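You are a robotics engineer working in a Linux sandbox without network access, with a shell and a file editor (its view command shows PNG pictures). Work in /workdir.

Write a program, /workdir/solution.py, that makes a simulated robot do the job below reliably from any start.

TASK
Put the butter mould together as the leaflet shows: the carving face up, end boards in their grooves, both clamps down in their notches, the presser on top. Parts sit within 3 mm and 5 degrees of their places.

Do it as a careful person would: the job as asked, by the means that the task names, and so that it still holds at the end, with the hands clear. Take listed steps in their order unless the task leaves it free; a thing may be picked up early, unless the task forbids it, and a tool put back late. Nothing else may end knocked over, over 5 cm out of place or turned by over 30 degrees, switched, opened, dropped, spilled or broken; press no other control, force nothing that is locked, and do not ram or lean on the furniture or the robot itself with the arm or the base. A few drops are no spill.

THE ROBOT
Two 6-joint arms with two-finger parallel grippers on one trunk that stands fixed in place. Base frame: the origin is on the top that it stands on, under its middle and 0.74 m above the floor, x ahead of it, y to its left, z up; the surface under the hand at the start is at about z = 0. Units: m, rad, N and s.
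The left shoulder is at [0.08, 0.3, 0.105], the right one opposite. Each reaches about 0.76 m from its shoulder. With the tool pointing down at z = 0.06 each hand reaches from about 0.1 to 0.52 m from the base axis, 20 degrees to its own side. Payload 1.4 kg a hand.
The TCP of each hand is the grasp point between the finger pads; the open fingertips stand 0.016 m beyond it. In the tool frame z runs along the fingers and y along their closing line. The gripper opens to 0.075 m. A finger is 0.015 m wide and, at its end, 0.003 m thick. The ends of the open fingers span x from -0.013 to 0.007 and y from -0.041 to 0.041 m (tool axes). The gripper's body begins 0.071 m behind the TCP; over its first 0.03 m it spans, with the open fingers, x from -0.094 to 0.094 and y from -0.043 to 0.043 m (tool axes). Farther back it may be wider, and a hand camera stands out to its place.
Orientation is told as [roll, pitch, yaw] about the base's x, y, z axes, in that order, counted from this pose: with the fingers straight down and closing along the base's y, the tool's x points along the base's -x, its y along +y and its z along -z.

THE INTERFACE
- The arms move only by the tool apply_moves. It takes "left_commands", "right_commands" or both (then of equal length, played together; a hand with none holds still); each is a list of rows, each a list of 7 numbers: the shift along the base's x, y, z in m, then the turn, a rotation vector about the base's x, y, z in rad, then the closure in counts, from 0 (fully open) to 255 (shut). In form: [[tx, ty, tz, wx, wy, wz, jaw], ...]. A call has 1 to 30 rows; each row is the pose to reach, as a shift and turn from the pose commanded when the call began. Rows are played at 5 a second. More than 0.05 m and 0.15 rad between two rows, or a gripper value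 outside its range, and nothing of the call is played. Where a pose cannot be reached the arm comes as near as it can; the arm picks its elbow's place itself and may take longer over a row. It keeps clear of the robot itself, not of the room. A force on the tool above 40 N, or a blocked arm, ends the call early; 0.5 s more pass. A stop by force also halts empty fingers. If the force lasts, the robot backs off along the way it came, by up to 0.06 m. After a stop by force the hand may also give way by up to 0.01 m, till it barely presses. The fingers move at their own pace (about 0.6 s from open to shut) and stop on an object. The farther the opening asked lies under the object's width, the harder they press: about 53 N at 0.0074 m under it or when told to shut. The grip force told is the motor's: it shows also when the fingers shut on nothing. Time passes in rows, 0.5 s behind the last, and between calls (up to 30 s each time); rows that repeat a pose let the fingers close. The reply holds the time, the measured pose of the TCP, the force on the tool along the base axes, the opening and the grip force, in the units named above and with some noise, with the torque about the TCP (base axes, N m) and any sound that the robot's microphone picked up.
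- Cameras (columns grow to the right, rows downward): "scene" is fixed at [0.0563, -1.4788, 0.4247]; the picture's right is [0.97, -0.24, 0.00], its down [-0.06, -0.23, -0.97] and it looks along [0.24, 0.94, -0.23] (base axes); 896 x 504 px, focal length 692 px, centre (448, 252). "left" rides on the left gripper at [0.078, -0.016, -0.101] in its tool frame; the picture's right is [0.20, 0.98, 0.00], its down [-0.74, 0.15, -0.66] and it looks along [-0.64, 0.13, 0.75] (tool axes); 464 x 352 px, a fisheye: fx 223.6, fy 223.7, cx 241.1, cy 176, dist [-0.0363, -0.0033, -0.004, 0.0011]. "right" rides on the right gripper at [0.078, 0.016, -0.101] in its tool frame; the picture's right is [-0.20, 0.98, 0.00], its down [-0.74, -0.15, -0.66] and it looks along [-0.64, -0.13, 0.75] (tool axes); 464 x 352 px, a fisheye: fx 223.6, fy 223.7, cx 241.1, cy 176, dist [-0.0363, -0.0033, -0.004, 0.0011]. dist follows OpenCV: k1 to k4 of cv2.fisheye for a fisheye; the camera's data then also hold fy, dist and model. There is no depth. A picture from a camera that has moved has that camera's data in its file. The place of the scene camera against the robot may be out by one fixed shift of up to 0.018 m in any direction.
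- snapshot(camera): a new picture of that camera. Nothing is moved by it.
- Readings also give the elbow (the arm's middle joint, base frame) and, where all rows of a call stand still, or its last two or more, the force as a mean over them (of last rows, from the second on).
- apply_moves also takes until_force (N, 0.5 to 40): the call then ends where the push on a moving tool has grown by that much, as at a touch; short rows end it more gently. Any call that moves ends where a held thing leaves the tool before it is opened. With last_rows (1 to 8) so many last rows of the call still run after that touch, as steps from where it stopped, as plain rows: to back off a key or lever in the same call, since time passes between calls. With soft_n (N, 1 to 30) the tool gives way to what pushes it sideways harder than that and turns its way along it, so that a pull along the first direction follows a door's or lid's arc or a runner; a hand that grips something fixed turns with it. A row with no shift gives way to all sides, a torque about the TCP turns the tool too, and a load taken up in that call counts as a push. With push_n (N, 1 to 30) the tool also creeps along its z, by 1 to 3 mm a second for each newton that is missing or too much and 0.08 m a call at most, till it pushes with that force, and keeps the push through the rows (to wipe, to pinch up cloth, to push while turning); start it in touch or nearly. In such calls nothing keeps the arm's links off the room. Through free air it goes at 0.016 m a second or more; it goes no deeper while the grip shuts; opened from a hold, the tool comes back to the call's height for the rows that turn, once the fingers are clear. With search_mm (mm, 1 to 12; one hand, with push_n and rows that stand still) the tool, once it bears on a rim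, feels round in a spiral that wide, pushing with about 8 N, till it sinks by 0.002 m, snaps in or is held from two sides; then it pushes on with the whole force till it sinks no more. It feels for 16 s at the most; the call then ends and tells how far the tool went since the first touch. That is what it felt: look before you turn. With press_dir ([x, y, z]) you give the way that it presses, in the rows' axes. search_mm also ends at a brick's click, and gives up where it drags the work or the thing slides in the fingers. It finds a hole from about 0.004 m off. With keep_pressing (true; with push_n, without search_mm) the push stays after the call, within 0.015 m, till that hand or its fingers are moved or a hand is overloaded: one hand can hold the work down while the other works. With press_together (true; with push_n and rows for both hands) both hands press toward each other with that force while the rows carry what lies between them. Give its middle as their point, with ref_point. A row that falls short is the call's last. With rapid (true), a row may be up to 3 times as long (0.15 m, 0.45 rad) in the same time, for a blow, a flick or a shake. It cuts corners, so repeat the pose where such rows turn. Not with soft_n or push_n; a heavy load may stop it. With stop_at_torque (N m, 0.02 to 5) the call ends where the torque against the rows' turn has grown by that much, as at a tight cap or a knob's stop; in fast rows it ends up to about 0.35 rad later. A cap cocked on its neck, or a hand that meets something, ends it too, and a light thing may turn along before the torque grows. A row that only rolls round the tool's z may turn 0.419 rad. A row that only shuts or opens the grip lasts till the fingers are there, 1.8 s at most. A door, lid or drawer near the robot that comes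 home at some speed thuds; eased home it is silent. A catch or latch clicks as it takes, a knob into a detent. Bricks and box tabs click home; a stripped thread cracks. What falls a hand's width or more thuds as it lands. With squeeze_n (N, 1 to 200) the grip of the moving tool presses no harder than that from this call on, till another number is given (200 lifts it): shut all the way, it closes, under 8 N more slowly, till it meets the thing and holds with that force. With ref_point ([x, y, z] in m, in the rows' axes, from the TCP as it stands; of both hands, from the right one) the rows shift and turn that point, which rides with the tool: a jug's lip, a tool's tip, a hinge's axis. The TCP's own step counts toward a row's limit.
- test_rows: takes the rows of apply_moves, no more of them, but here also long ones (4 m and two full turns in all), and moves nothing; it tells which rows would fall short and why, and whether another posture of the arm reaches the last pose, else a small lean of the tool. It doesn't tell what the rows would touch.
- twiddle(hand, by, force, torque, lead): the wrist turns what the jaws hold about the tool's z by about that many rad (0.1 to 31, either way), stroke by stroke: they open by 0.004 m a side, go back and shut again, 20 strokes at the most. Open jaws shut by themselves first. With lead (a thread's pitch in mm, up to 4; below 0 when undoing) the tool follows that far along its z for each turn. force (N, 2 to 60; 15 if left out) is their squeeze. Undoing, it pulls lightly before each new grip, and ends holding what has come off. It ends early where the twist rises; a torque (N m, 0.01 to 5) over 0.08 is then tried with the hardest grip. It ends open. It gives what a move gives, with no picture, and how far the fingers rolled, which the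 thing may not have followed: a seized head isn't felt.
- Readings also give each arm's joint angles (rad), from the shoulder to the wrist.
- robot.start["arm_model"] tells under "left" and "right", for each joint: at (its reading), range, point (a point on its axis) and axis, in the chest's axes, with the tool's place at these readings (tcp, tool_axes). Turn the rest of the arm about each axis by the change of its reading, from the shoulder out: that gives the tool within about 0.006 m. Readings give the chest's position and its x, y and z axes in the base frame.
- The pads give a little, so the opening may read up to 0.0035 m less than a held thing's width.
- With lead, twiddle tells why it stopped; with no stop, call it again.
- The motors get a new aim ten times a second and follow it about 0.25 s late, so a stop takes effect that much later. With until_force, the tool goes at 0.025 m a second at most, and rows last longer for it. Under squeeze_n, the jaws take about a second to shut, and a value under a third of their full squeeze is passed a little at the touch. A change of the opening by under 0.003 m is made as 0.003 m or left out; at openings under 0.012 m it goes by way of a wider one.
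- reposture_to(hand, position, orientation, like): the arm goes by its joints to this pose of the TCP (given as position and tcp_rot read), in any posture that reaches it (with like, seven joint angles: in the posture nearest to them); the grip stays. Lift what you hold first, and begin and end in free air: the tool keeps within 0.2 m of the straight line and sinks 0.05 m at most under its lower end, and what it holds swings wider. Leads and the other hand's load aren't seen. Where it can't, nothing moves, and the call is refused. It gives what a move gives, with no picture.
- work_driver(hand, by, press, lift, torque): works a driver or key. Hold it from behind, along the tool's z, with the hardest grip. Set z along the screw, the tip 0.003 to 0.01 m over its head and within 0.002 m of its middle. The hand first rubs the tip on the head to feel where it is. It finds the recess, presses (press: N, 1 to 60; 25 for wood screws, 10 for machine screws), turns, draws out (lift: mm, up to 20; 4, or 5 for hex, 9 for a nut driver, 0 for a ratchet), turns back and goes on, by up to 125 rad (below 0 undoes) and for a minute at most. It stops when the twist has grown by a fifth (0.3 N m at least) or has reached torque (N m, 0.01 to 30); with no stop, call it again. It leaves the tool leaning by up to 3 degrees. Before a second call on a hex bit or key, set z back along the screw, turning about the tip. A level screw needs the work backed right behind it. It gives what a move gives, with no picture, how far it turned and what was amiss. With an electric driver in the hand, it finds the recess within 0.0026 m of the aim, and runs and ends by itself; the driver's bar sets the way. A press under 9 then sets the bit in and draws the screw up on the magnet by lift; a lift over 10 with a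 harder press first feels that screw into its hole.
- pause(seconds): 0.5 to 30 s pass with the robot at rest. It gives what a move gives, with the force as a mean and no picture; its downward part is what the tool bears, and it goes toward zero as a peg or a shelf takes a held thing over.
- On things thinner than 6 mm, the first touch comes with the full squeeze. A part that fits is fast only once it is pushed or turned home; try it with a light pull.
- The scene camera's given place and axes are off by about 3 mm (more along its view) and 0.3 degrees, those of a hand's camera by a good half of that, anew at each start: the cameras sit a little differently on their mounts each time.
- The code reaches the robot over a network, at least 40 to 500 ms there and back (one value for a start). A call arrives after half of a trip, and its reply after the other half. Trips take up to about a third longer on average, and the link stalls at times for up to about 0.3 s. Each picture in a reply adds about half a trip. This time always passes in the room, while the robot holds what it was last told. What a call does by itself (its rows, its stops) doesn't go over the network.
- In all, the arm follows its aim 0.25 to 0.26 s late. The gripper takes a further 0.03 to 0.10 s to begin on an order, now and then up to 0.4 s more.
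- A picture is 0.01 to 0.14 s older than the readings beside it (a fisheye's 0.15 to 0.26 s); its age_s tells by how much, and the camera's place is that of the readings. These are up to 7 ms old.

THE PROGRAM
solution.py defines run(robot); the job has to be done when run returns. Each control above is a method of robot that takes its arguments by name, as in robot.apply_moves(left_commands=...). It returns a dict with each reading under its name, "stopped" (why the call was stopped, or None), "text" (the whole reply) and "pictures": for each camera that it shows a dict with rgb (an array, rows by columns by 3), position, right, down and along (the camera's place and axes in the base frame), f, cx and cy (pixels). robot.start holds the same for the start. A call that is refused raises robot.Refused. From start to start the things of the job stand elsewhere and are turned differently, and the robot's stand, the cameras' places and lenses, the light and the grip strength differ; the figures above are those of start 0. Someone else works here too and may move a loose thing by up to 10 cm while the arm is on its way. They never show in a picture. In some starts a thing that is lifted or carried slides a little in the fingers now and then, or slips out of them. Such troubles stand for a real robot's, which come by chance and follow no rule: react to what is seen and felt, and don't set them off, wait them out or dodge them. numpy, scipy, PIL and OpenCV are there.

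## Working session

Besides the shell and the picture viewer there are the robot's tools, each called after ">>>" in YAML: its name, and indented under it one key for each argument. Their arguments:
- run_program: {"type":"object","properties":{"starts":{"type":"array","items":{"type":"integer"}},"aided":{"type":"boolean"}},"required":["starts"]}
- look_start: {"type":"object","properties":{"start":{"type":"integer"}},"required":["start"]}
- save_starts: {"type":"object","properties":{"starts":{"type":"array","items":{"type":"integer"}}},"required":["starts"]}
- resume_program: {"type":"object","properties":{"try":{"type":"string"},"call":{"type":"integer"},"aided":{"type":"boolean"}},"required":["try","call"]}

Start 0 reads:
t: 0.0
left_position: [0.398, 0.2959, 0.1045]
left_tcp_rot: [-0.007, 0.011, 0.002]
left_force: [-0.8, -0.4, -0.9]
left_wrist_torque: [-0.04, -0.02, -0.01]
left_width: 0.075
left_grip_force: 0.1
left_joint angles: [0.009, 0.44, 0.0, 1.368, 1.344, 1.564, 0.009]
left_elbow: [0.1921, 0.2989, 0.3439]
right_position: [0.398, -0.2957, 0.1206]
right_tcp_rot: [0.005, 0.028, 0.0]
right_force: [-0.5, 1.1, -0.3]
right_wrist_torque: [0.01, -0.03, -0.03]
right_width: 0.075
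right_grip_force: 0.0
right_joint angles: [0.009, 0.457, 0.0, 1.283, 1.428, 1.564, 0.007]
right_elbow: [0.1969, -0.2989, 0.3418]
chest position: [0.0001, 0.0, 0.1049]
chest axes: [[1.0, 0.0, 0.0], [0.0, 1.0, 0.0], [0.0, 0.0, 1.0]]
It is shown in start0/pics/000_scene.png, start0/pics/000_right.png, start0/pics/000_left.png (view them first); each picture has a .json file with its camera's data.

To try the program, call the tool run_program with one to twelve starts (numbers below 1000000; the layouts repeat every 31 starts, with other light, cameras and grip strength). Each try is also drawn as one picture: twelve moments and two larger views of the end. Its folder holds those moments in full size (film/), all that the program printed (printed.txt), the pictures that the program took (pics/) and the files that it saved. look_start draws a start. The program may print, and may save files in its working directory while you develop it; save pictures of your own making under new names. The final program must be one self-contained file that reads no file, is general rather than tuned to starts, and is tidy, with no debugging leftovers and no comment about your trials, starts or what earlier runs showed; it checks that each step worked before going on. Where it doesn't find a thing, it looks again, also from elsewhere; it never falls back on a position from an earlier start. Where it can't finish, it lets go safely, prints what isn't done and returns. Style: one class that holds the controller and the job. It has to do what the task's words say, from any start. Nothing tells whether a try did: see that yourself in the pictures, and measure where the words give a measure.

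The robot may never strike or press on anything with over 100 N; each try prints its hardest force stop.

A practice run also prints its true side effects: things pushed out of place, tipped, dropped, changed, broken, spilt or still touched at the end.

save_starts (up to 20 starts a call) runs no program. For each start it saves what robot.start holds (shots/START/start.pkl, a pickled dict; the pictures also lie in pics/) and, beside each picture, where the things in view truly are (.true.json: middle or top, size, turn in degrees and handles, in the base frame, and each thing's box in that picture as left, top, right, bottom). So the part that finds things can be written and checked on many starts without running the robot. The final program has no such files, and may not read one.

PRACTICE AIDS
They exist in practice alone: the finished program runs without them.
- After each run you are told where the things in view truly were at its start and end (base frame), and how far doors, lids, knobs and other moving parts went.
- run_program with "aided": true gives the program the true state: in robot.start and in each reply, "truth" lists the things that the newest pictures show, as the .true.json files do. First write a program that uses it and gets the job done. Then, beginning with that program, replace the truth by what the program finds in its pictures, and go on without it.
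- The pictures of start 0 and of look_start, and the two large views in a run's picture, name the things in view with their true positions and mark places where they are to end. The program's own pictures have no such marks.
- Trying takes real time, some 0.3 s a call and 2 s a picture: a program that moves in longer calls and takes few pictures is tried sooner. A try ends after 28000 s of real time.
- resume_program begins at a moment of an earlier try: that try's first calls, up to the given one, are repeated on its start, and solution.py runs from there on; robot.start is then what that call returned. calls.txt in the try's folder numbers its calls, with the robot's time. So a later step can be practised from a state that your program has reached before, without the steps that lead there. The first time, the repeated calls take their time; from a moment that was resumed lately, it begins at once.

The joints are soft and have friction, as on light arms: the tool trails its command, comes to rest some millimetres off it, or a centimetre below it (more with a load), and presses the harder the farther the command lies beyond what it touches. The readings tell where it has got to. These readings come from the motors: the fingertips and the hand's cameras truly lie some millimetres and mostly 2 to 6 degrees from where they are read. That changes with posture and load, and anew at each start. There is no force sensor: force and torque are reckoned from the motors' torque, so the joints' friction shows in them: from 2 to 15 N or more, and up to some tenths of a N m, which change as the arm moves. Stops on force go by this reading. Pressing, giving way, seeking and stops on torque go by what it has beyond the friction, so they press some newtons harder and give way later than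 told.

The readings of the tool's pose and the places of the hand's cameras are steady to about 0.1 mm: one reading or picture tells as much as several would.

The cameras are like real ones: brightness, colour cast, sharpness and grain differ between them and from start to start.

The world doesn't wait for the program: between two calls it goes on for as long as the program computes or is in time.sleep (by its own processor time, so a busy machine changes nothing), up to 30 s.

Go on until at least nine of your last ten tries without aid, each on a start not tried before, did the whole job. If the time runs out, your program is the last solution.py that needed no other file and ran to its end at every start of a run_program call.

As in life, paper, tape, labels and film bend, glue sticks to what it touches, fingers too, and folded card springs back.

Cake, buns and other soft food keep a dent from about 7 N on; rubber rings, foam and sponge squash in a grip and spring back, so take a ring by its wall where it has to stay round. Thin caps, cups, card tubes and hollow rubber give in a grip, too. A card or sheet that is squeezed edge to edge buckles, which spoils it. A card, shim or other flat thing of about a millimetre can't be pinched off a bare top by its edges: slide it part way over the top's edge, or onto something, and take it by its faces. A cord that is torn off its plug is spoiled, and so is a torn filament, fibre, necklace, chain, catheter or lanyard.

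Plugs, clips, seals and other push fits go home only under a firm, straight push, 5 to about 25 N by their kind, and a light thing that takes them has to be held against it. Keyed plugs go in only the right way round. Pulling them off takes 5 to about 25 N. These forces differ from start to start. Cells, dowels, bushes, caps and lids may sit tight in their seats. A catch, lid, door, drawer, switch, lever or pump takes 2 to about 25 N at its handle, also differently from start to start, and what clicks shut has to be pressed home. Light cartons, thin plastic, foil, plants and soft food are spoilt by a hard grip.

```bash
cd /workdir; ls -laR . | head -50; cat start0/pics/*.json; nproc; free -g; python3 -c "import cv2, scipy, numpy; print(cv2.__version__, scipy.__version__, numpy.__version__)"; pip list 2>/dev/null
```

```text
.:
total 16
drwxr-xr-x  4 agent agent 4096 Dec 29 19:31 .
drwxr-xr-x 22 root  root  4096 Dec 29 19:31 ..
drwxr-xr-x  2 agent agent 4096 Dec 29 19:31 pics
drwxr-xr-x  3 agent agent 4096 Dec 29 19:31 start0

./pics:
total 8
drwxr-xr-x 2 agent agent 4096 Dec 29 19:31 .
drwxr-xr-x 4 agent agent 4096 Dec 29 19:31 ..

./start0:
total 12
drwxr-xr-x 3 agent agent 4096 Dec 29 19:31 .
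drwxr-xr-x 4 agent agent 4096 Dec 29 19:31 ..
drwxr-xr-x 2 agent agent 4096 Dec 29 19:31 pics

./start0/pics:
total 1192
drwxr-xr-x 2 agent agent   4096 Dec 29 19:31 .
drwxr-xr-x 3 agent agent   4096 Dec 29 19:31 ..
-rw-r--r-- 1 agent agent    274 Jan  1  1970 000_left.json
-rw-r--r-- 1 agent agent 222660 Jan  1  1970 000_left.png
-rw-r--r-- 1 agent agent    277 Jan  1  1970 000_right.json
-rw-r--r-- 1 agent agent 249496 Jan  1  1970 000_right.png
-rw-r--r-- 1 agent agent    199 Jan  1  1970 000_scene.json
-rw-r--r-- 1 agent agent 722093 Jan  1  1970 000_scene.png
{"position": [0.321, 0.2795, 0.2062], "right": [-0.2043, 0.9789, -0.005], "down": [0.7448, 0.1587, 0.6482], "along": [0.6353, 0.1287, -0.7615], "f": 223.6, "cx": 241.1, "cy": 176.0, "fy": 223.7, "dist": [-0.0363, -0.0033, -0.004, 0.0011], "model": "fisheye", "age_s": 0.233}{"position": [0.3228, -0.2809, 0.2241], "right": [0.2016, 0.9794, 0.0001], "down": [0.7553, -0.1556, 0.6367], "along": [0.6236, -0.1283, -0.7711], "f": 223.6, "cx": 241.1, "cy": 176.0, "fy": 223.7, "dist": [-0.0363, -0.0033, -0.004, 0.0011], "model": "fisheye", "age_s": 0.183}{"position": [0.0563, -1.4788, 0.4247], "right": [0.9702, -0.2422, 0.0], "down": [-0.0566, -0.2269, -0.9723], "along": [0.2354, 0.9433, -0.2339], "f": 692.4, "cx": 448.0, "cy": 252.0, "age_s": 0.047}2
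               total        used        free      shared  buff/cache   available
Mem:               3           0           3           0           0           3
Swap:              0           0           0
4.12.0 1.16.1 2.3.5
```

View /workdir/start0/pics/000_scene.png

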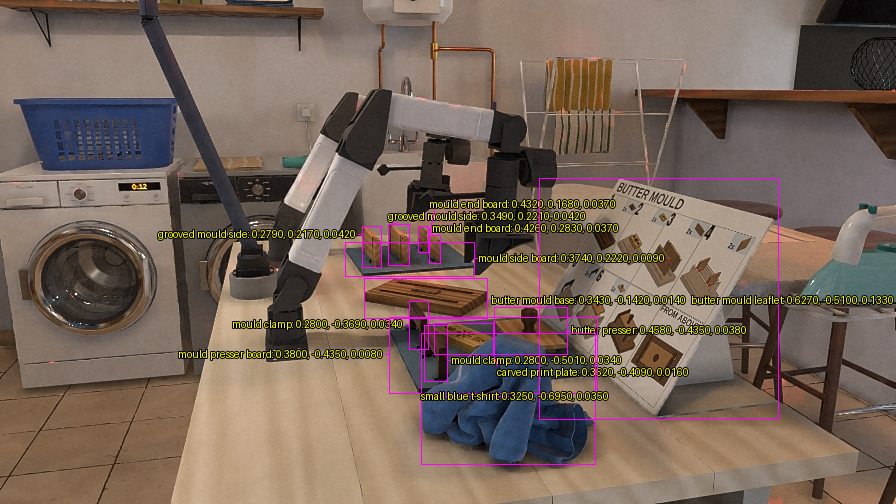

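View /workdir/start0/pics/000_right.png

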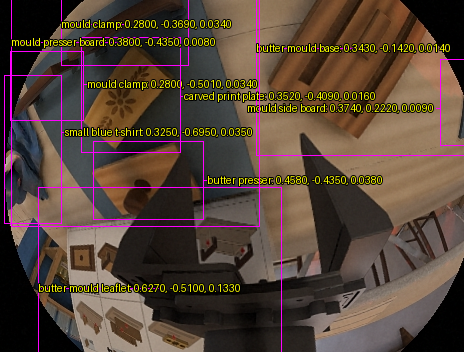

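View /workdir/start0/pics/000_left.png

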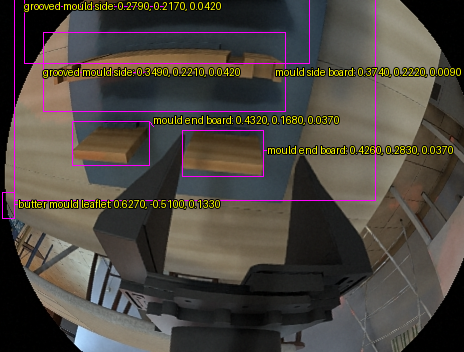

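>>> save_starts:
  starts: [0,1,2,3,4,5,6,7,8,9,10,11,12,13,14,15,16,17,18,19]

```text
shots/0: start.pkl, pics/000_scene.true.json, pics/000_right.true.json, pics/000_left.true.json
shots/1: start.pkl, pics/000_scene.true.json, pics/000_right.true.json, pics/000_left.true.json
shots/2: start.pkl, pics/000_scene.true.json, pics/000_right.true.json, pics/000_left.true.json
shots/3: start.pkl, pics/000_scene.true.json, pics/000_right.true.json, pics/000_left.true.json
shots/4: start.pkl, pics/000_scene.true.json, pics/000_right.true.json, pics/000_left.true.json
shots/5: start.pkl, pics/000_scene.true.json, pics/000_right.true.json, pics/000_left.true.json
shots/6: start.pkl, pics/000_scene.true.json, pics/000_right.true.json, pics/000_left.true.json
shots/7: start.pkl, pics/000_scene.true.json, pics/000_right.true.json, pics/000_left.true.json
shots/8: start.pkl, pics/000_scene.true.json, pics/000_right.true.json, pics/000_left.true.json
shots/9: start.pkl, pics/000_scene.true.json, pics/000_right.true.json, pics/000_left.true.json
shots/10: start.pkl, pics/000_scene.true.json, pics/000_right.true.json, pics/000_left.true.json
shots/11: start.pkl, pics/000_scene.true.json, pics/000_right.true.json, pics/000_left.true.json
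shots/12: start.pkl, pics/000_scene.true.json, pics/000_right.true.json, pics/000_left.true.json
shots/13: start.pkl, pics/000_scene.true.json, pics/000_right.true.json, pics/000_left.true.json
shots/14: start.pkl, pics/000_scene.true.json, pics/000_right.true.json, pics/000_left.true.json
shots/15: start.pkl, pics/000_scene.true.json, pics/000_right.true.json, pics/000_left.true.json
shots/16: start.pkl, pics/000_scene.true.json, pics/000_right.true.json, pics/000_left.true.json
shots/17: start.pkl, pics/000_scene.true.json, pics/000_right.true.json, pics/000_left.true.json
shots/18: start.pkl, pics/000_scene.true.json, pics/000_right.true.json, pics/000_left.true.json
shots/19: start.pkl, pics/000_scene.true.json, pics/000_right.true.json, pics/000_left.true.json
```

>>> save_starts:
  starts: [20,21,22,23,24,25,26,27,28,29,30]

```text
shots/20: start.pkl, pics/000_scene.true.json, pics/000_right.true.json, pics/000_left.true.json
shots/21: start.pkl, pics/000_scene.true.json, pics/000_right.true.json, pics/000_left.true.json
shots/22: start.pkl, pics/000_scene.true.json, pics/000_right.true.json, pics/000_left.true.json
shots/23: start.pkl, pics/000_scene.true.json, pics/000_right.true.json, pics/000_left.true.json
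shots/24: start.pkl, pics/000_scene.true.json, pics/000_right.true.json, pics/000_left.true.json
shots/25: start.pkl, pics/000_scene.true.json, pics/000_right.true.json, pics/000_left.true.json
shots/26: start.pkl, pics/000_scene.true.json, pics/000_right.true.json, pics/000_left.true.json
shots/27: start.pkl, pics/000_scene.true.json, pics/000_right.true.json, pics/000_left.true.json
shots/28: start.pkl, pics/000_scene.true.json, pics/000_right.true.json, pics/000_left.true.json
shots/29: start.pkl, pics/000_scene.true.json, pics/000_right.true.json, pics/000_left.true.json
shots/30: start.pkl, pics/000_scene.true.json, pics/000_right.true.json, pics/000_left.true.json
```

```bash
cd /workdir; ls -R shots/0; cat shots/0/pics/*.true.json; python3 -c "
import pickle
d=pickle.load(open('shots/0/start.pkl','rb'))
for k,v in d.items():
    if k=='pictures':
        for c,p in v.items(): print(c,{a:(b if a!='rgb' else b.shape) for a,b in p.items()})
    else: print(k,v)
"
```

```text
shots/0:
pics
start.pkl

shots/0/pics:
000_left.json
000_left.png
000_left.true.json
000_right.json
000_right.png
000_right.true.json
000_scene.json
000_scene.png
000_scene.true.json
{"time_s": 0.0, "things": [{"name": "butter mould base", "centre": [0.343, -0.142, 0.014], "size": [0.22, 0.124, 0.028], "yaw": -41.0, "tilt": 0, "foot_top_z": [0.0, 0.028]}, {"name": "grooved mould side", "centre": [0.279, 0.217, 0.042], "size": [0.18, 0.013, 0.068], "yaw": 93.0, "tilt": 0, "foot_top_z": [0.008, 0.076], "box": [24, -56, 309, 63]}, {"name": "mould end board", "centre": [0.426, 0.283, 0.037], "size": [0.065, 0.01, 0.058], "yaw": -87.0, "tilt": 0, "foot_top_z": [0.008, 0.066], "box": [182, 130, 263, 176]}, {"name": "mould clamp", "centre": [0.28, -0.369, 0.034], "size": [0.105, 0.012, 0.052], "yaw":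 -90.0, "tilt": 0, "foot_top_z": [0.008, 0.06]}, {"name": "grooved mould side", "centre": [0.349, 0.221, 0.042], "size": [0.18, 0.013, 0.068], "yaw": 93.0, "tilt": 0, "foot_top_z": [0.008, 0.076], "box": [43, 32, 285, 111]}, {"name": "mould end board", "centre": [0.432, 0.168, 0.037], "size": [0.065, 0.01, 0.058], "yaw": -87.0, "tilt": 0, "foot_top_z": [0.008, 0.066], "box": [72, 121, 149, 165]}, {"name": "mould clamp", "centre": [0.28, -0.501, 0.034], "size": [0.105, 0.012, 0.052], "yaw": -90.0, "tilt": 0, "foot_top_z": [0.008, 0.06]}, {"name": "carved print plate", "centre": [0.352, -0.409, 0.016], "size": [0.109, 0.055, 0.016], "yaw": -64.0, "tilt": 0, "foot_top_z": [0.008, 0.024]}, {"name": "butter presser", "centre": [0.458, -0.435, 0.038], "size": [0.132, 0.082, 0.06], "yaw": -90.0, "tilt": 0, "foot_top_z": [0.008, 0.068]}, {"name": "mould side board", "centre": [0.374, 0.222, 0.009], "size": [0.27, 0.28, 0.017], "yaw": -87.0, "tilt": 0, "foot_top_z": [0.0, 0.017], "box": [14, -55, 375, 200]}, {"name": "mould presser board", "centre": [0.38, -0.435, 0.008], "size": [0.27, 0.28, 0.015], "yaw": -90.0, "tilt": 0, "foot_top_z": [0.0, 0.015]}, {"name": "butter mould leaflet", "centre": [0.627, -0.51, 0.133], "size": [0.42, 0.193, 0.265], "yaw": -90.0, "tilt": 0, "foot_top_z": [0.0, 0.265], "box": [2, 192, 14, 218]}, {"name": "small blue t-shirt", "centre": [0.325, -0.695, 0.035], "corners": [[0.288, -0.599, 0.007], [0.221, -0.682, 0.011], [0.36, -0.804, 0.005], [0.444, -0.72, 0.002]], "top_z": 0.124, "own_corners": [[0.258, -0.695, 0.002], [0.313, -0.692, 0.002], [0.359, -0.79, 0.001], [0.271, -0.618, 0.001]], "lies_open": 0.21, "neck": [0.43, -0.707, 0.004]}]}{"time_s": 0.0, "things": [{"name": "butter mould base", "centre": [0.343, -0.142, 0.014], "size": [0.22, 0.124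, 0.028], "yaw": -41.0, "tilt": 0, "foot_top_z": [0.0, 0.028], "box": [256, -63, 477, 155]}, {"name": "grooved mould side", "centre": [0.279, 0.217, 0.042], "size": [0.18, 0.013, 0.068], "yaw": 93.0, "tilt": 0, "foot_top_z": [0.008, 0.076]}, {"name": "mould end board", "centre": [0.426, 0.283, 0.037], "size": [0.065, 0.01, 0.058], "yaw": -87.0, "tilt": 0, "foot_top_z": [0.008, 0.066]}, {"name": "mould clamp", "centre": [0.28, -0.369, 0.034], "size": [0.105, 0.012, 0.052], "yaw": -90.0, "tilt": 0, "foot_top_z": [0.008, 0.06], "box": [61, -14, 188, 65]}, {"name": "grooved mould side", "centre": [0.349, 0.221, 0.042], "size": [0.18, 0.013, 0.068], "yaw": 93.0, "tilt": 0, "foot_top_z": [0.008, 0.076]}, {"name": "mould end board", "centre": [0.432, 0.168, 0.037], "size": [0.065, 0.01, 0.058], "yaw": -87.0, "tilt": 0, "foot_top_z": [0.008, 0.066]}, {"name": "mould clamp", "centre": [0.28, -0.501, 0.034], "size": [0.105, 0.012, 0.052], "yaw": -90.0, "tilt": 0, "foot_top_z": [0.008, 0.06], "box": [10, 51, 83, 120]}, {"name": "carved print plate", "centre": [0.352, -0.409, 0.016], "size": [0.109, 0.055, 0.016], "yaw": -64.0, "tilt": 0, "foot_top_z": [0.008, 0.024], "box": [81, 37, 180, 152]}, {"name": "butter presser", "centre": [0.458, -0.435, 0.038], "size": [0.132, 0.082, 0.06], "yaw": -90.0, "tilt": 0, "foot_top_z": [0.008, 0.068], "box": [93, 141, 203, 219]}, {"name": "mould side board", "centre": [0.374, 0.222, 0.009], "size": [0.27, 0.28, 0.017], "yaw": -87.0, "tilt": 0, "foot_top_z": [0.0, 0.017], "box": [440, 59, 479, 145]}, {"name": "mould presser board", "centre": [0.38, -0.435, 0.008], "size": [0.27, 0.28, 0.015], "yaw": -90.0, "tilt": 0, "foot_top_z": [0.0, 0.015], "box": [11, -38, 259, 226]}, {"name": "butter mould leaflet", "centre": [0.627, -0.51, 0.133], "size":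 [0.42, 0.193, 0.265], "yaw": -90.0, "tilt": 0, "foot_top_z": [0.0, 0.265], "box": [38, 187, 281, 392]}, {"name": "small blue t-shirt", "centre": [0.325, -0.695, 0.035], "corners": [[0.288, -0.599, 0.007], [0.221, -0.682, 0.011], [0.36, -0.804, 0.005], [0.444, -0.72, 0.002]], "top_z": 0.124, "own_corners": [[0.258, -0.695, 0.002], [0.313, -0.692, 0.002], [0.359, -0.79, 0.001], [0.271, -0.618, 0.001]], "lies_open": 0.21, "neck": [0.43, -0.707, 0.004], "box": [4, 75, 61, 223]}]}{"time_s": 0.0, "things": [{"name": "butter mould base", "centre": [0.343, -0.142, 0.014], "size": [0.22, 0.124, 0.028], "yaw": -41.0, "tilt": 0, "foot_top_z": [0.0, 0.028], "box": [364, 278, 487, 318]}, {"name": "grooved mould side", "centre": [0.279, 0.217, 0.042], "size": [0.18, 0.013, 0.068], "yaw": 93.0, "tilt": 0, "foot_top_z": [0.008, 0.076], "box": [362, 226, 381, 267]}, {"name": "mould end board", "centre": [0.426, 0.283, 0.037], "size": [0.065, 0.01, 0.058], "yaw": -87.0, "tilt": 0, "foot_top_z": [0.008, 0.066], "box": [418, 226, 428, 252]}, {"name": "mould clamp", "centre": [0.28, -0.369, 0.034], "size": [0.105, 0.012, 0.052], "yaw": -90.0, "tilt": 0, "foot_top_z": [0.008, 0.06], "box": [409, 301, 428, 349]}, {"name": "grooved mould side", "centre": [0.349, 0.221, 0.042], "size": [0.18, 0.013, 0.068], "yaw": 93.0, "tilt": 0, "foot_top_z": [0.008, 0.076], "box": [388, 224, 409, 265]}, {"name": "mould end board", "centre": [0.432, 0.168, 0.037], "size": [0.065, 0.01, 0.058], "yaw": -87.0, "tilt": 0, "foot_top_z": [0.008, 0.066], "box": [429, 235, 440, 263]}, {"name": "mould clamp", "centre": [0.28, -0.501, 0.034], "size": [0.105, 0.012, 0.052], "yaw": -90.0, "tilt": 0, "foot_top_z": [0.008, 0.06], "box": [424, 325, 447, 381]}, {"name": "carved print plate", "centre": [0.352, -0.409, 0.016],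 "size": [0.109, 0.055, 0.016], "yaw": -64.0, "tilt": 0, "foot_top_z": [0.008, 0.024], "box": [434, 323, 493, 354]}, {"name": "butter presser", "centre": [0.458, -0.435, 0.038], "size": [0.132, 0.082, 0.06], "yaw": -90.0, "tilt": 0, "foot_top_z": [0.008, 0.068], "box": [494, 307, 567, 354]}, {"name": "mould side board", "centre": [0.374, 0.222, 0.009], "size": [0.27, 0.28, 0.017], "yaw": -87.0, "tilt": 0, "foot_top_z": [0.0, 0.017], "box": [345, 242, 474, 276]}, {"name": "mould presser board", "centre": [0.38, -0.435, 0.008], "size": [0.27, 0.28, 0.015], "yaw": -90.0, "tilt": 0, "foot_top_z": [0.0, 0.015], "box": [389, 317, 597, 393]}, {"name": "butter mould leaflet", "centre": [0.627, -0.51, 0.133], "size": [0.42, 0.193, 0.265], "yaw": -90.0, "tilt": 0, "foot_top_z": [0.0, 0.265], "box": [539, 178, 778, 419]}, {"name": "small blue t-shirt", "centre": [0.325, -0.695, 0.035], "corners": [[0.288, -0.599, 0.007], [0.221, -0.682, 0.011], [0.36, -0.804, 0.005], [0.444, -0.72, 0.002]], "top_z": 0.124, "own_corners": [[0.258, -0.695, 0.002], [0.313, -0.692, 0.002], [0.359, -0.79, 0.001], [0.271, -0.618, 0.001]], "lies_open": 0.21, "neck": [0.43, -0.707, 0.004], "box": [421, 333, 595, 464]}]}stopped None
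text t: 0.0
left_position: [0.398, 0.2959, 0.1045]
left_tcp_rot: [-0.007, 0.011, 0.002]
left_force: [-0.8, -0.4, -0.9]
left_wrist_torque: [-0.04, -0.02, -0.01]
left_width: 0.075
left_grip_force: 0.1
left_joint angles: [0.009, 0.44, 0.0, 1.368, 1.344, 1.564, 0.009]
left_elbow: [0.1921, 0.2989, 0.3439]
right_position: [0.398, -0.2957, 0.1206]
right_tcp_rot: [0.005, 0.028, 0.0]
right_force: [-0.5, 1.1, -0.3]
right_wrist_torque: [0.01, -0.03, -0.03]
right_width: 0.075
right_grip_force: 0.0
right_joint angles: [0.009, 0.457, 0.0, 1.283, 1.428, 1.564, 0.007]
right_elbow: [0.1969, -0.2989, 0.3418]
chest position: [0.0001, 0.0, 0.1049]
chest axes: [[1.0, 0.0, 0.0], [0.0, 1.0, 0.0], [0.0, 0.0, 1.0]]
t 0.0
left_position [0.398, 0.2959, 0.1045]
left_tcp_rot [-0.007, 0.011, 0.002]
left_force [-0.8, -0.4, -0.9]
left_wrist_torque [-0.04, -0.02, -0.01]
left_width 0.075
left_grip_force 0.1
left_joint angles [0.009, 0.44, 0.0, 1.368, 1.344, 1.564, 0.009]
left_elbow [0.1921, 0.2989, 0.3439]
right_position [0.398, -0.2957, 0.1206]
right_tcp_rot [0.005, 0.028, 0.0]
right_force [-0.5, 1.1, -0.3]
right_wrist_torque [0.01, -0.03, -0.03]
right_width 0.075
right_grip_force 0.0
right_joint angles [0.009, 0.457, 0.0, 1.283, 1.428, 1.564, 0.007]
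right_elbow [0.1969, -0.2989, 0.3418]
chest position [0.0001, 0.0, 0.1049]
chest axes [[1.0, 0.0, 0.0], [0.0, 1.0, 0.0], [0.0, 0.0, 1.0]]
scene {'position': array([ 0.0563, -1.4788,  0.4247]), 'right': array([ 0.9702, -0.2422,  0.    ]), 'down': array([-0.0566, -0.2269, -0.9723]), 'along': array([ 0.2354,  0.9433, -0.2339]), 'f': 692.4, 'cx': 448.0, 'cy': 252.0, 'age_s': 0.047, 'rgb': (504, 896, 3)}
right {'position': array([ 0.3228, -0.2809,  0.2241]), 'right': array([2.016e-01, 9.794e-01, 1.000e-04]), 'down': array([ 0.7553, -0.1556,  0.6367]), 'along': array([ 0.6236, -0.1283, -0.7711]), 'f': 223.6, 'cx': 241.1, 'cy': 176.0, 'fy': 223.7, 'dist': array([-0.0363, -0.0033, -0.004 ,  0.0011]), 'model': 'fisheye', 'age_s': 0.183, 'rgb': (352, 464, 3)}
left {'position': array([0.321 , 0.2795, 0.2062]), 'right': array([-0.2043,  0.9789, -0.005 ]), 'down': array([0.7448, 0.1587, 0.6482]), 'along': array([ 0.6353,  0.1287, -0.7615]), 'f': 223.6, 'cx': 241.1, 'cy': 176.0, 'fy': 223.7, 'dist': array([-0.0363, -0.0033, -0.004 ,  0.0011]), 'model': 'fisheye', 'age_s': 0.233, 'rgb': (352, 464, 3)}
arm_model {'left': {'at': [0.00803, 0.44017, 0.0, 1.36921, 1.34338, 1.56434, 0.00925], 'range': [[-2.58309, 3.01942], [-1.53589, 2.05949], [0.0, 0.0], [0.03491, 3.05433], [-1.53589, 1.53589], [0.03491, 3.10669], [-2.05949, 2.05949]], 'point': [[0.06, 0.3, -0.0409], [0.08, 0.2998, 0.0], [0.08, 0.2998, 0.0], [0.1925, 0.2989, 0.2389], [0.4447, 0.2969, 0.2393], [0.4834, 0.2966, 0.1648], [0.4435, 0.2967, 0.13]], 'axis': [[0.0, 0.0, -1.0], [0.008, 1.0, 0.0], [0.0, 0.0, 0.0], [0.008, 1.0, 0.0], [0.008, 1.0, 0.0], [0.9999, -0.008, -0.0112], [0.0112, 0.0064, 0.9999]], 'slides': [False, False, False, False, False, False, False], 'tcp': [0.398, 0.2958, -0.0005], 'tool_axes': [[-0.9999, -0.0012, 0.0112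], [-0.0013, 1.0, -0.0064], [-0.0112, -0.0064, -0.9999]]}, 'right': {'at': [0.00838, 0.4578, 0.0, 1.28247, 1.42838, 1.56469, 0.0075], 'range': [[-2.58309, 3.01942], [-1.53589, 2.05949], [0.0, 0.0], [0.03491, 3.05433], [-1.53589, 1.53589], [0.03491, 3.10669], [-2.05949, 2.05949]], 'point': [[0.06, -0.3, -0.0409], [0.08, -0.2998, 0.0], [0.08, -0.2998, 0.0], [0.1967, -0.2988, 0.2369], [0.4483, -0.2967, 0.2547], [0.4857, -0.2965, 0.1797], [0.4453, -0.2966, 0.1454]], 'axis': [[0.0, 0.0, 1.0], [-0.0083, 1.0, 0.0], [0.0, 0.0, 0.0], [-0.0083, 1.0, 0.0], [-0.0083, 1.0, 0.0], [-0.9996, -0.0083, 0.027], [-0.0271, 0.0059, -0.9996]], 'slides': [False, False, False, False, False, False, False], 'tcp': [0.3978, -0.2958, 0.0157], 'tool_axes': [[-0.9996, -0.0008, 0.0271], [-0.0007, 1.0, 0.0059], [-0.0271, 0.0059, -0.9996]]}}
```

```bash
cd /workdir; mkdir -p v; python3 -c "
import pickle,cv2,numpy as np,json
d=pickle.load(open('shots/0/start.pkl','rb'))
im=d['pictures']['scene']['rgb'][...,::-1]
cv2.imwrite('v/a.png',cv2.resize(im[170:430,520:800],None,fx=4,fy=4,interpolation=cv2.INTER_CUBIC))
cv2.imwrite('v/b.png',cv2.resize(im[200:420,330:620],None,fx=4,fy=4,interpolation=cv2.INTER_CUBIC))
cv2.imwrite('v/c.png',cv2.resize(np.hstack([d['pictures'][c]['rgb'][...,::-1] for c in ('right','left')]),None,fx=2,fy=2,interpolation=cv2.INTER_CUBIC))
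for s in range(31):
    t=json.load(open(f'shots/{s}/pics/000_scene.true.json'))['things']
    d=pickle.load(open(f'shots/{s}/start.pkl','rb'))
    print('---',s,d['left_position'],d['right_position'],d['pictures']['scene']['position'])
    for x in t: print('   ',x['name'],x['centre'],x.get('size'),x.get('yaw'),x.get('tilt'))
" > v/layouts.txt; head -130 v/layouts.txt
```

```text
--- 0 [0.398, 0.2959, 0.1045] [0.398, -0.2957, 0.1206] [ 0.0563 -1.4788  0.4247]
    butter mould base [0.343, -0.142, 0.014] [0.22, 0.124, 0.028] -41.0 0
    grooved mould side [0.279, 0.217, 0.042] [0.18, 0.013, 0.068] 93.0 0
    mould end board [0.426, 0.283, 0.037] [0.065, 0.01, 0.058] -87.0 0
    mould clamp [0.28, -0.369, 0.034] [0.105, 0.012, 0.052] -90.0 0
    grooved mould side [0.349, 0.221, 0.042] [0.18, 0.013, 0.068] 93.0 0
    mould end board [0.432, 0.168, 0.037] [0.065, 0.01, 0.058] -87.0 0
    mould clamp [0.28, -0.501, 0.034] [0.105, 0.012, 0.052] -90.0 0
    carved print plate [0.352, -0.409, 0.016] [0.109, 0.055, 0.016] -64.0 0
    butter presser [0.458, -0.435, 0.038] [0.132, 0.082, 0.06] -90.0 0
    mould side board [0.374, 0.222, 0.009] [0.27, 0.28, 0.017] -87.0 0
    mould presser board [0.38, -0.435, 0.008] [0.27, 0.28, 0.015] -90.0 0
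    butter mould leaflet [0.627, -0.51, 0.133] [0.42, 0.193, 0.265] -90.0 0
    small blue t-shirt [0.325, -0.695, 0.035] None None None
--- 1 [0.3985, 0.2962, 0.1148] [0.3975, -0.2961, 0.1205] [-0.3763  0.875   0.7243]
    butter mould base [0.32, -0.152, 0.014] [0.22, 0.124, 0.028] 64.0 0
    grooved mould side [0.302, 0.223, 0.042] [0.18, 0.013, 0.068] 79.0 0
    mould end board [0.46, 0.251, 0.037] [0.065, 0.01, 0.058] -101.0 0
    mould clamp [0.28, -0.369, 0.034] [0.105, 0.012, 0.052] -90.0 0
    grooved mould side [0.371, 0.209, 0.042] [0.18, 0.013, 0.068] 79.0 0
    mould end board [0.438, 0.137, 0.037] [0.065, 0.01, 0.058] -101.0 0
    mould clamp [0.28, -0.501, 0.034] [0.105, 0.012, 0.052] -90.0 0
    carved print plate [0.341, -0.356, 0.016] [0.109, 0.055, 0.016] 95.0 0
    butter presser [0.382, -0.511, 0.038] [0.132, 0.082, 0.06] -179.0 0
    mould side board [0.395, 0.205, 0.009] [0.27, 0.28, 0.017] -101.0 0
    mould presser board [0.38, -0.435, 0.008] [0.27, 0.28, 0.015] -90.0 0
    butter mould leaflet [0.627, -0.51, 0.133] [0.42, 0.193, 0.265] -90.0 0
    small blue t-shirt [0.325, -0.695, 0.035] None None None
--- 2 [0.3967, 0.2962, 0.1141] [0.2152, -0.513, 0.1197] [-0.2287  0.6237  0.7106]
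    butter mould base [0.271, -0.089, 0.014] [0.22, 0.124, 0.028] -21.0 0
    grooved mould side [0.273, 0.238, 0.042] [0.18, 0.013, 0.068] 116.0 0
    mould end board [0.383, 0.355, 0.037] [0.065, 0.01, 0.058] -64.0 0
    mould clamp [0.23, -0.369, 0.034] [0.105, 0.012, 0.052] -90.0 0
    grooved mould side [0.336, 0.268, 0.042] [0.18, 0.013, 0.068] 116.0 0
    mould end board [0.433, 0.25, 0.037] [0.065, 0.01, 0.058] -64.0 0
    mould clamp [0.23, -0.501, 0.034] [0.105, 0.012, 0.052] -90.0 0
    carved print plate [0.305, -0.435, 0.016] [0.109, 0.055, 0.016] -90.0 0
    butter presser [0.408, -0.435, 0.038] [0.132, 0.082, 0.06] -90.0 0
    mould side board [0.358, 0.279, 0.009] [0.27, 0.28, 0.017] -64.0 0
    mould presser board [0.33, -0.435, 0.008] [0.27, 0.28, 0.015] -90.0 0
    small blue t-shirt [0.275, -0.695, 0.035] None None None
    butter mould leaflet [0.577, -0.51, 0.133] [0.42, 0.193, 0.265] -90.0 0
--- 3 [0.3969, 0.2953, 0.1148] [0.3968, -0.296, 0.1205] [-0.176   0.7385  0.4292]
    butter mould base [0.304, -0.128, 0.014] [0.22, 0.124, 0.028] -131.0 0
    grooved mould side [0.254, 0.242, 0.042] [0.18, 0.013, 0.068] 95.0 0
    mould end board [0.399, 0.313, 0.037] [0.065, 0.01, 0.058] -85.0 0
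    mould clamp [0.23, -0.419, 0.034] [0.105, 0.012, 0.052] -90.0 0
    grooved mould side [0.324, 0.248, 0.042] [0.18, 0.013, 0.068] 95.0 0
    mould end board [0.409, 0.197, 0.037] [0.065, 0.01, 0.058] -85.0 0
    mould clamp [0.23, -0.551, 0.034] [0.105, 0.012, 0.052] -90.0 0
    carved print plate [0.306, -0.534, 0.016] [0.109, 0.055, 0.016] 110.0 0
    butter presser [0.394, -0.336, 0.036] [0.132, 0.082, 0.06] 7.0 12
    mould side board [0.349, 0.25, 0.009] [0.27, 0.28, 0.017] -85.0 0
    mould presser board [0.33, -0.485, 0.008] [0.27, 0.28, 0.015] -90.0 0
    butter mould leaflet [0.577, -0.56, 0.133] [0.42, 0.193, 0.265] -90.0 0
--- 4 [0.1879, 0.6292, 0.1136] [0.3973, -0.2954, 0.1208] [-0.7253 -1.2341  0.6231]
    butter mould base [0.321, 0.279, 0.014] [0.22, 0.124, 0.028] 4.0 0
    grooved mould side [0.313, 0.517, 0.042] [0.18, 0.013, 0.068] 94.0 0
    mould end board [0.458, 0.586, 0.037] [0.065, 0.01, 0.058] -86.0 0
    mould clamp [0.28, -0.069, 0.034] [0.105, 0.012, 0.052] -90.0 0
    grooved mould side [0.383, 0.522, 0.042] [0.18, 0.013, 0.068] 94.0 0
    mould end board [0.467, 0.47, 0.037] [0.065, 0.01, 0.058] -86.0 0
    mould clamp [0.28, -0.201, 0.034] [0.105, 0.012, 0.052] -90.0 0
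    carved print plate [0.37, -0.25, 0.016] [0.109, 0.055, 0.016] 177.0 0
    butter presser [0.426, -0.062, 0.038] [0.132, 0.082, 0.06] -102.0 0
    small blue t-shirt [0.325, -0.395, 0.035] None None None
    mould presser board [0.38, -0.135, 0.008] [0.27, 0.28, 0.015] -90.0 0
    butter mould leaflet [0.627, -0.21, 0.133] [0.42, 0.193, 0.265] -90.0 0
    mould side board [0.408, 0.524, 0.009] [0.27, 0.28, 0.017] -86.0 0
    stoneware vinegar cruet [0.37, -0.289, -0.313] [0.047, 0.047, 0.114] -90.0 0
--- 5 [0.3975, 0.2958, 0.1154] [0.3972, -0.296, 0.1206] [-0.5508 -1.0782  0.7272]
    butter mould base [0.253, -0.099, 0.014] [0.22, 0.124, 0.028] 156.0 0
    grooved mould side [0.277, 0.216, 0.042] [0.18, 0.013, 0.068] 111.0 0
    mould end board [0.396, 0.324, 0.037] [0.065, 0.01, 0.058] -69.0 0
    mould clamp [0.23, -0.319, 0.034] [0.105, 0.012, 0.052] -90.0 0
    grooved mould side [0.342, 0.241, 0.042] [0.18, 0.013, 0.068] 111.0 0
    mould end board [0.438, 0.216, 0.037] [0.065, 0.01, 0.058] -69.0 0
    mould clamp [0.23, -0.451, 0.034] [0.105, 0.012, 0.052] -90.0 0
    carved print plate [0.302, -0.429, 0.016] [0.109, 0.055, 0.016] -111.0 0
    butter presser [0.408, -0.385, 0.038] [0.132, 0.082, 0.06] -90.0 0
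    mould side board [0.366, 0.25, 0.009] [0.27, 0.28, 0.017] -69.0 0
    mould presser board [0.33, -0.385, 0.008] [0.27, 0.28, 0.015] -90.0 0
    butter mould leaflet [0.577, -0.46, 0.133] [0.42, 0.193, 0.265] -90.0 0
    small blue t-shirt [0.275, -0.645, 0.035] None None None
--- 6 [0.3981, 0.2959, 0.1154] [0.3974, -0.2959, 0.121] [-0.5326 -1.2545  0.6054]
    butter mould base [0.186, -0.106, 0.014] [0.22, 0.124, 0.028] 130.0 0
    grooved mould side [0.202, 0.247, 0.042] [0.18, 0.013, 0.068] 98.0 0
    mould end board [0.343, 0.324, 0.037] [0.065, 0.01, 0.058] -82.0 0
    mould clamp [0.18, -0.369, 0.034] [0.105, 0.012, 0.052] -90.0 0
    grooved mould side [0.271, 0.256, 0.042] [0.18, 0.013, 0.068] 98.0 0
    mould end board [0.358, 0.209, 0.037] [0.065, 0.01, 0.058] -82.0 0
    mould clamp [0.18, -0.501, 0.034] [0.105, 0.012, 0.052] -90.0 0
    carved print plate [0.316, -0.318, 0.016] [0.109, 0.055, 0.016] 170.0 0
    butter presser [0.308, -0.511, 0.038] [0.132, 0.082, 0.06] 2.0 0
    mould side board [0.296, 0.26, 0.009] [0.27, 0.28, 0.017] -82.0 0
    mould presser board [0.28, -0.435, 0.008] [0.27, 0.28, 0.015] -90.0 0
    butter mould leaflet [0.535, -0.525, 0.133] [0.42, 0.193, 0.265] -90.0 0
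    linen napkin [0.831, -0.212, 0.14] None None None
    small blue t-shirt [0.225, -0.695, 0.035] None None None
--- 7 [0.3968, 0.2956, 0.129] [0.3986, -0.2959, 0.1279] [-0.7894 -1.1017  0.5099]
    butter mould base [0.248, -0.098, 0.014] [0.22, 0.124, 0.028] 159.0 0
    grooved mould side [0.227, 0.224, 0.042] [0.18, 0.013, 0.068] 102.0 0
    mould end board [0.362, 0.312, 0.037] [0.065, 0.01, 0.058] -78.0 0
    mould clamp [0.18, -0.419, 0.034] [0.105, 0.012, 0.052] -90.0 0
    grooved mould side [0.296, 0.239, 0.042] [0.18, 0.013, 0.068] 102.0 0
    mould end board [0.386, 0.199, 0.037] [0.065, 0.01, 0.058] -78.0 0
    mould clamp [0.18, -0.551, 0.034] [0.105, 0.012, 0.052] -90.0 0
    carved print plate [0.313, -0.344, 0.015] [0.109, 0.055, 0.016] 73.0 7
    butter presser [0.358, -0.485, 0.038] [0.132, 0.082, 0.06] -90.0 0
    mould side board [0.32, 0.244, 0.009] [0.27, 0.28, 0.017] -78.0 0
    mould presser board [0.28, -0.485, 0.008] [0.27, 0.28, 0.015] -90.0 0
    butter mould leaflet [0.534, -0.551, 0.133] [0.42, 0.193, 0.265] -90.0 0
    linen napkin [0.831, -0.262, 0.14] None None None
--- 8 [0.3973, 0.2957, 0.1195] [0.3966, -0.296, 0.1214] [-0.4055 -0.7254  0.5124]
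    butter mould base [0.24, -0.055, 0.014] [0.22, 0.124, 0.028] 174.0 0
    grooved mould side [0.295, 0.234, 0.042] [0.18, 0.013, 0.068] 99.0 0
    mould end board [0.433, 0.316, 0.037] [0.065, 0.01, 0.058] -81.0 0
    mould clamp [0.28, -0.269, 0.034] [0.105, 0.012, 0.052] -90.0 0
    grooved mould side [0.364, 0.246, 0.042] [0.18, 0.013, 0.068] 99.0 0
    mould end board [0.452, 0.202, 0.037] [0.065, 0.01, 0.058] -81.0 0
    mould clamp [0.28, -0.401, 0.034] [0.105, 0.012, 0.052] -90.0 0
    carved print plate [0.334, -0.424, 0.016] [0.109, 0.055, 0.016] 91.0 0
    butter presser [0.458, -0.335, 0.038] [0.132, 0.082, 0.06] -90.0 0
    mould side board [0.388, 0.25, 0.009] [0.27, 0.28, 0.017] -81.0 0
    mould presser board [0.38, -0.335, 0.008] [0.27, 0.28, 0.015] -90.0 0
    butter mould leaflet [0.633, -0.393, 0.133] [0.42, 0.193, 0.265] -90.0 0
    small blue t-shirt [0.325, -0.595, 0.035] None None None
--- 9 [0.1877, 0.628, 0.1111] [0.3974, -0.2965, 0.1208] [-0.2331 -0.7107  0.4127]
    butter mould base [0.306, 0.24, 0.014] [0.22, 0.124, 0.028] 70.0 0
    grooved mould side [0.317, 0.563, 0.042] [0.18, 0.013, 0.068] 102.0 0
```

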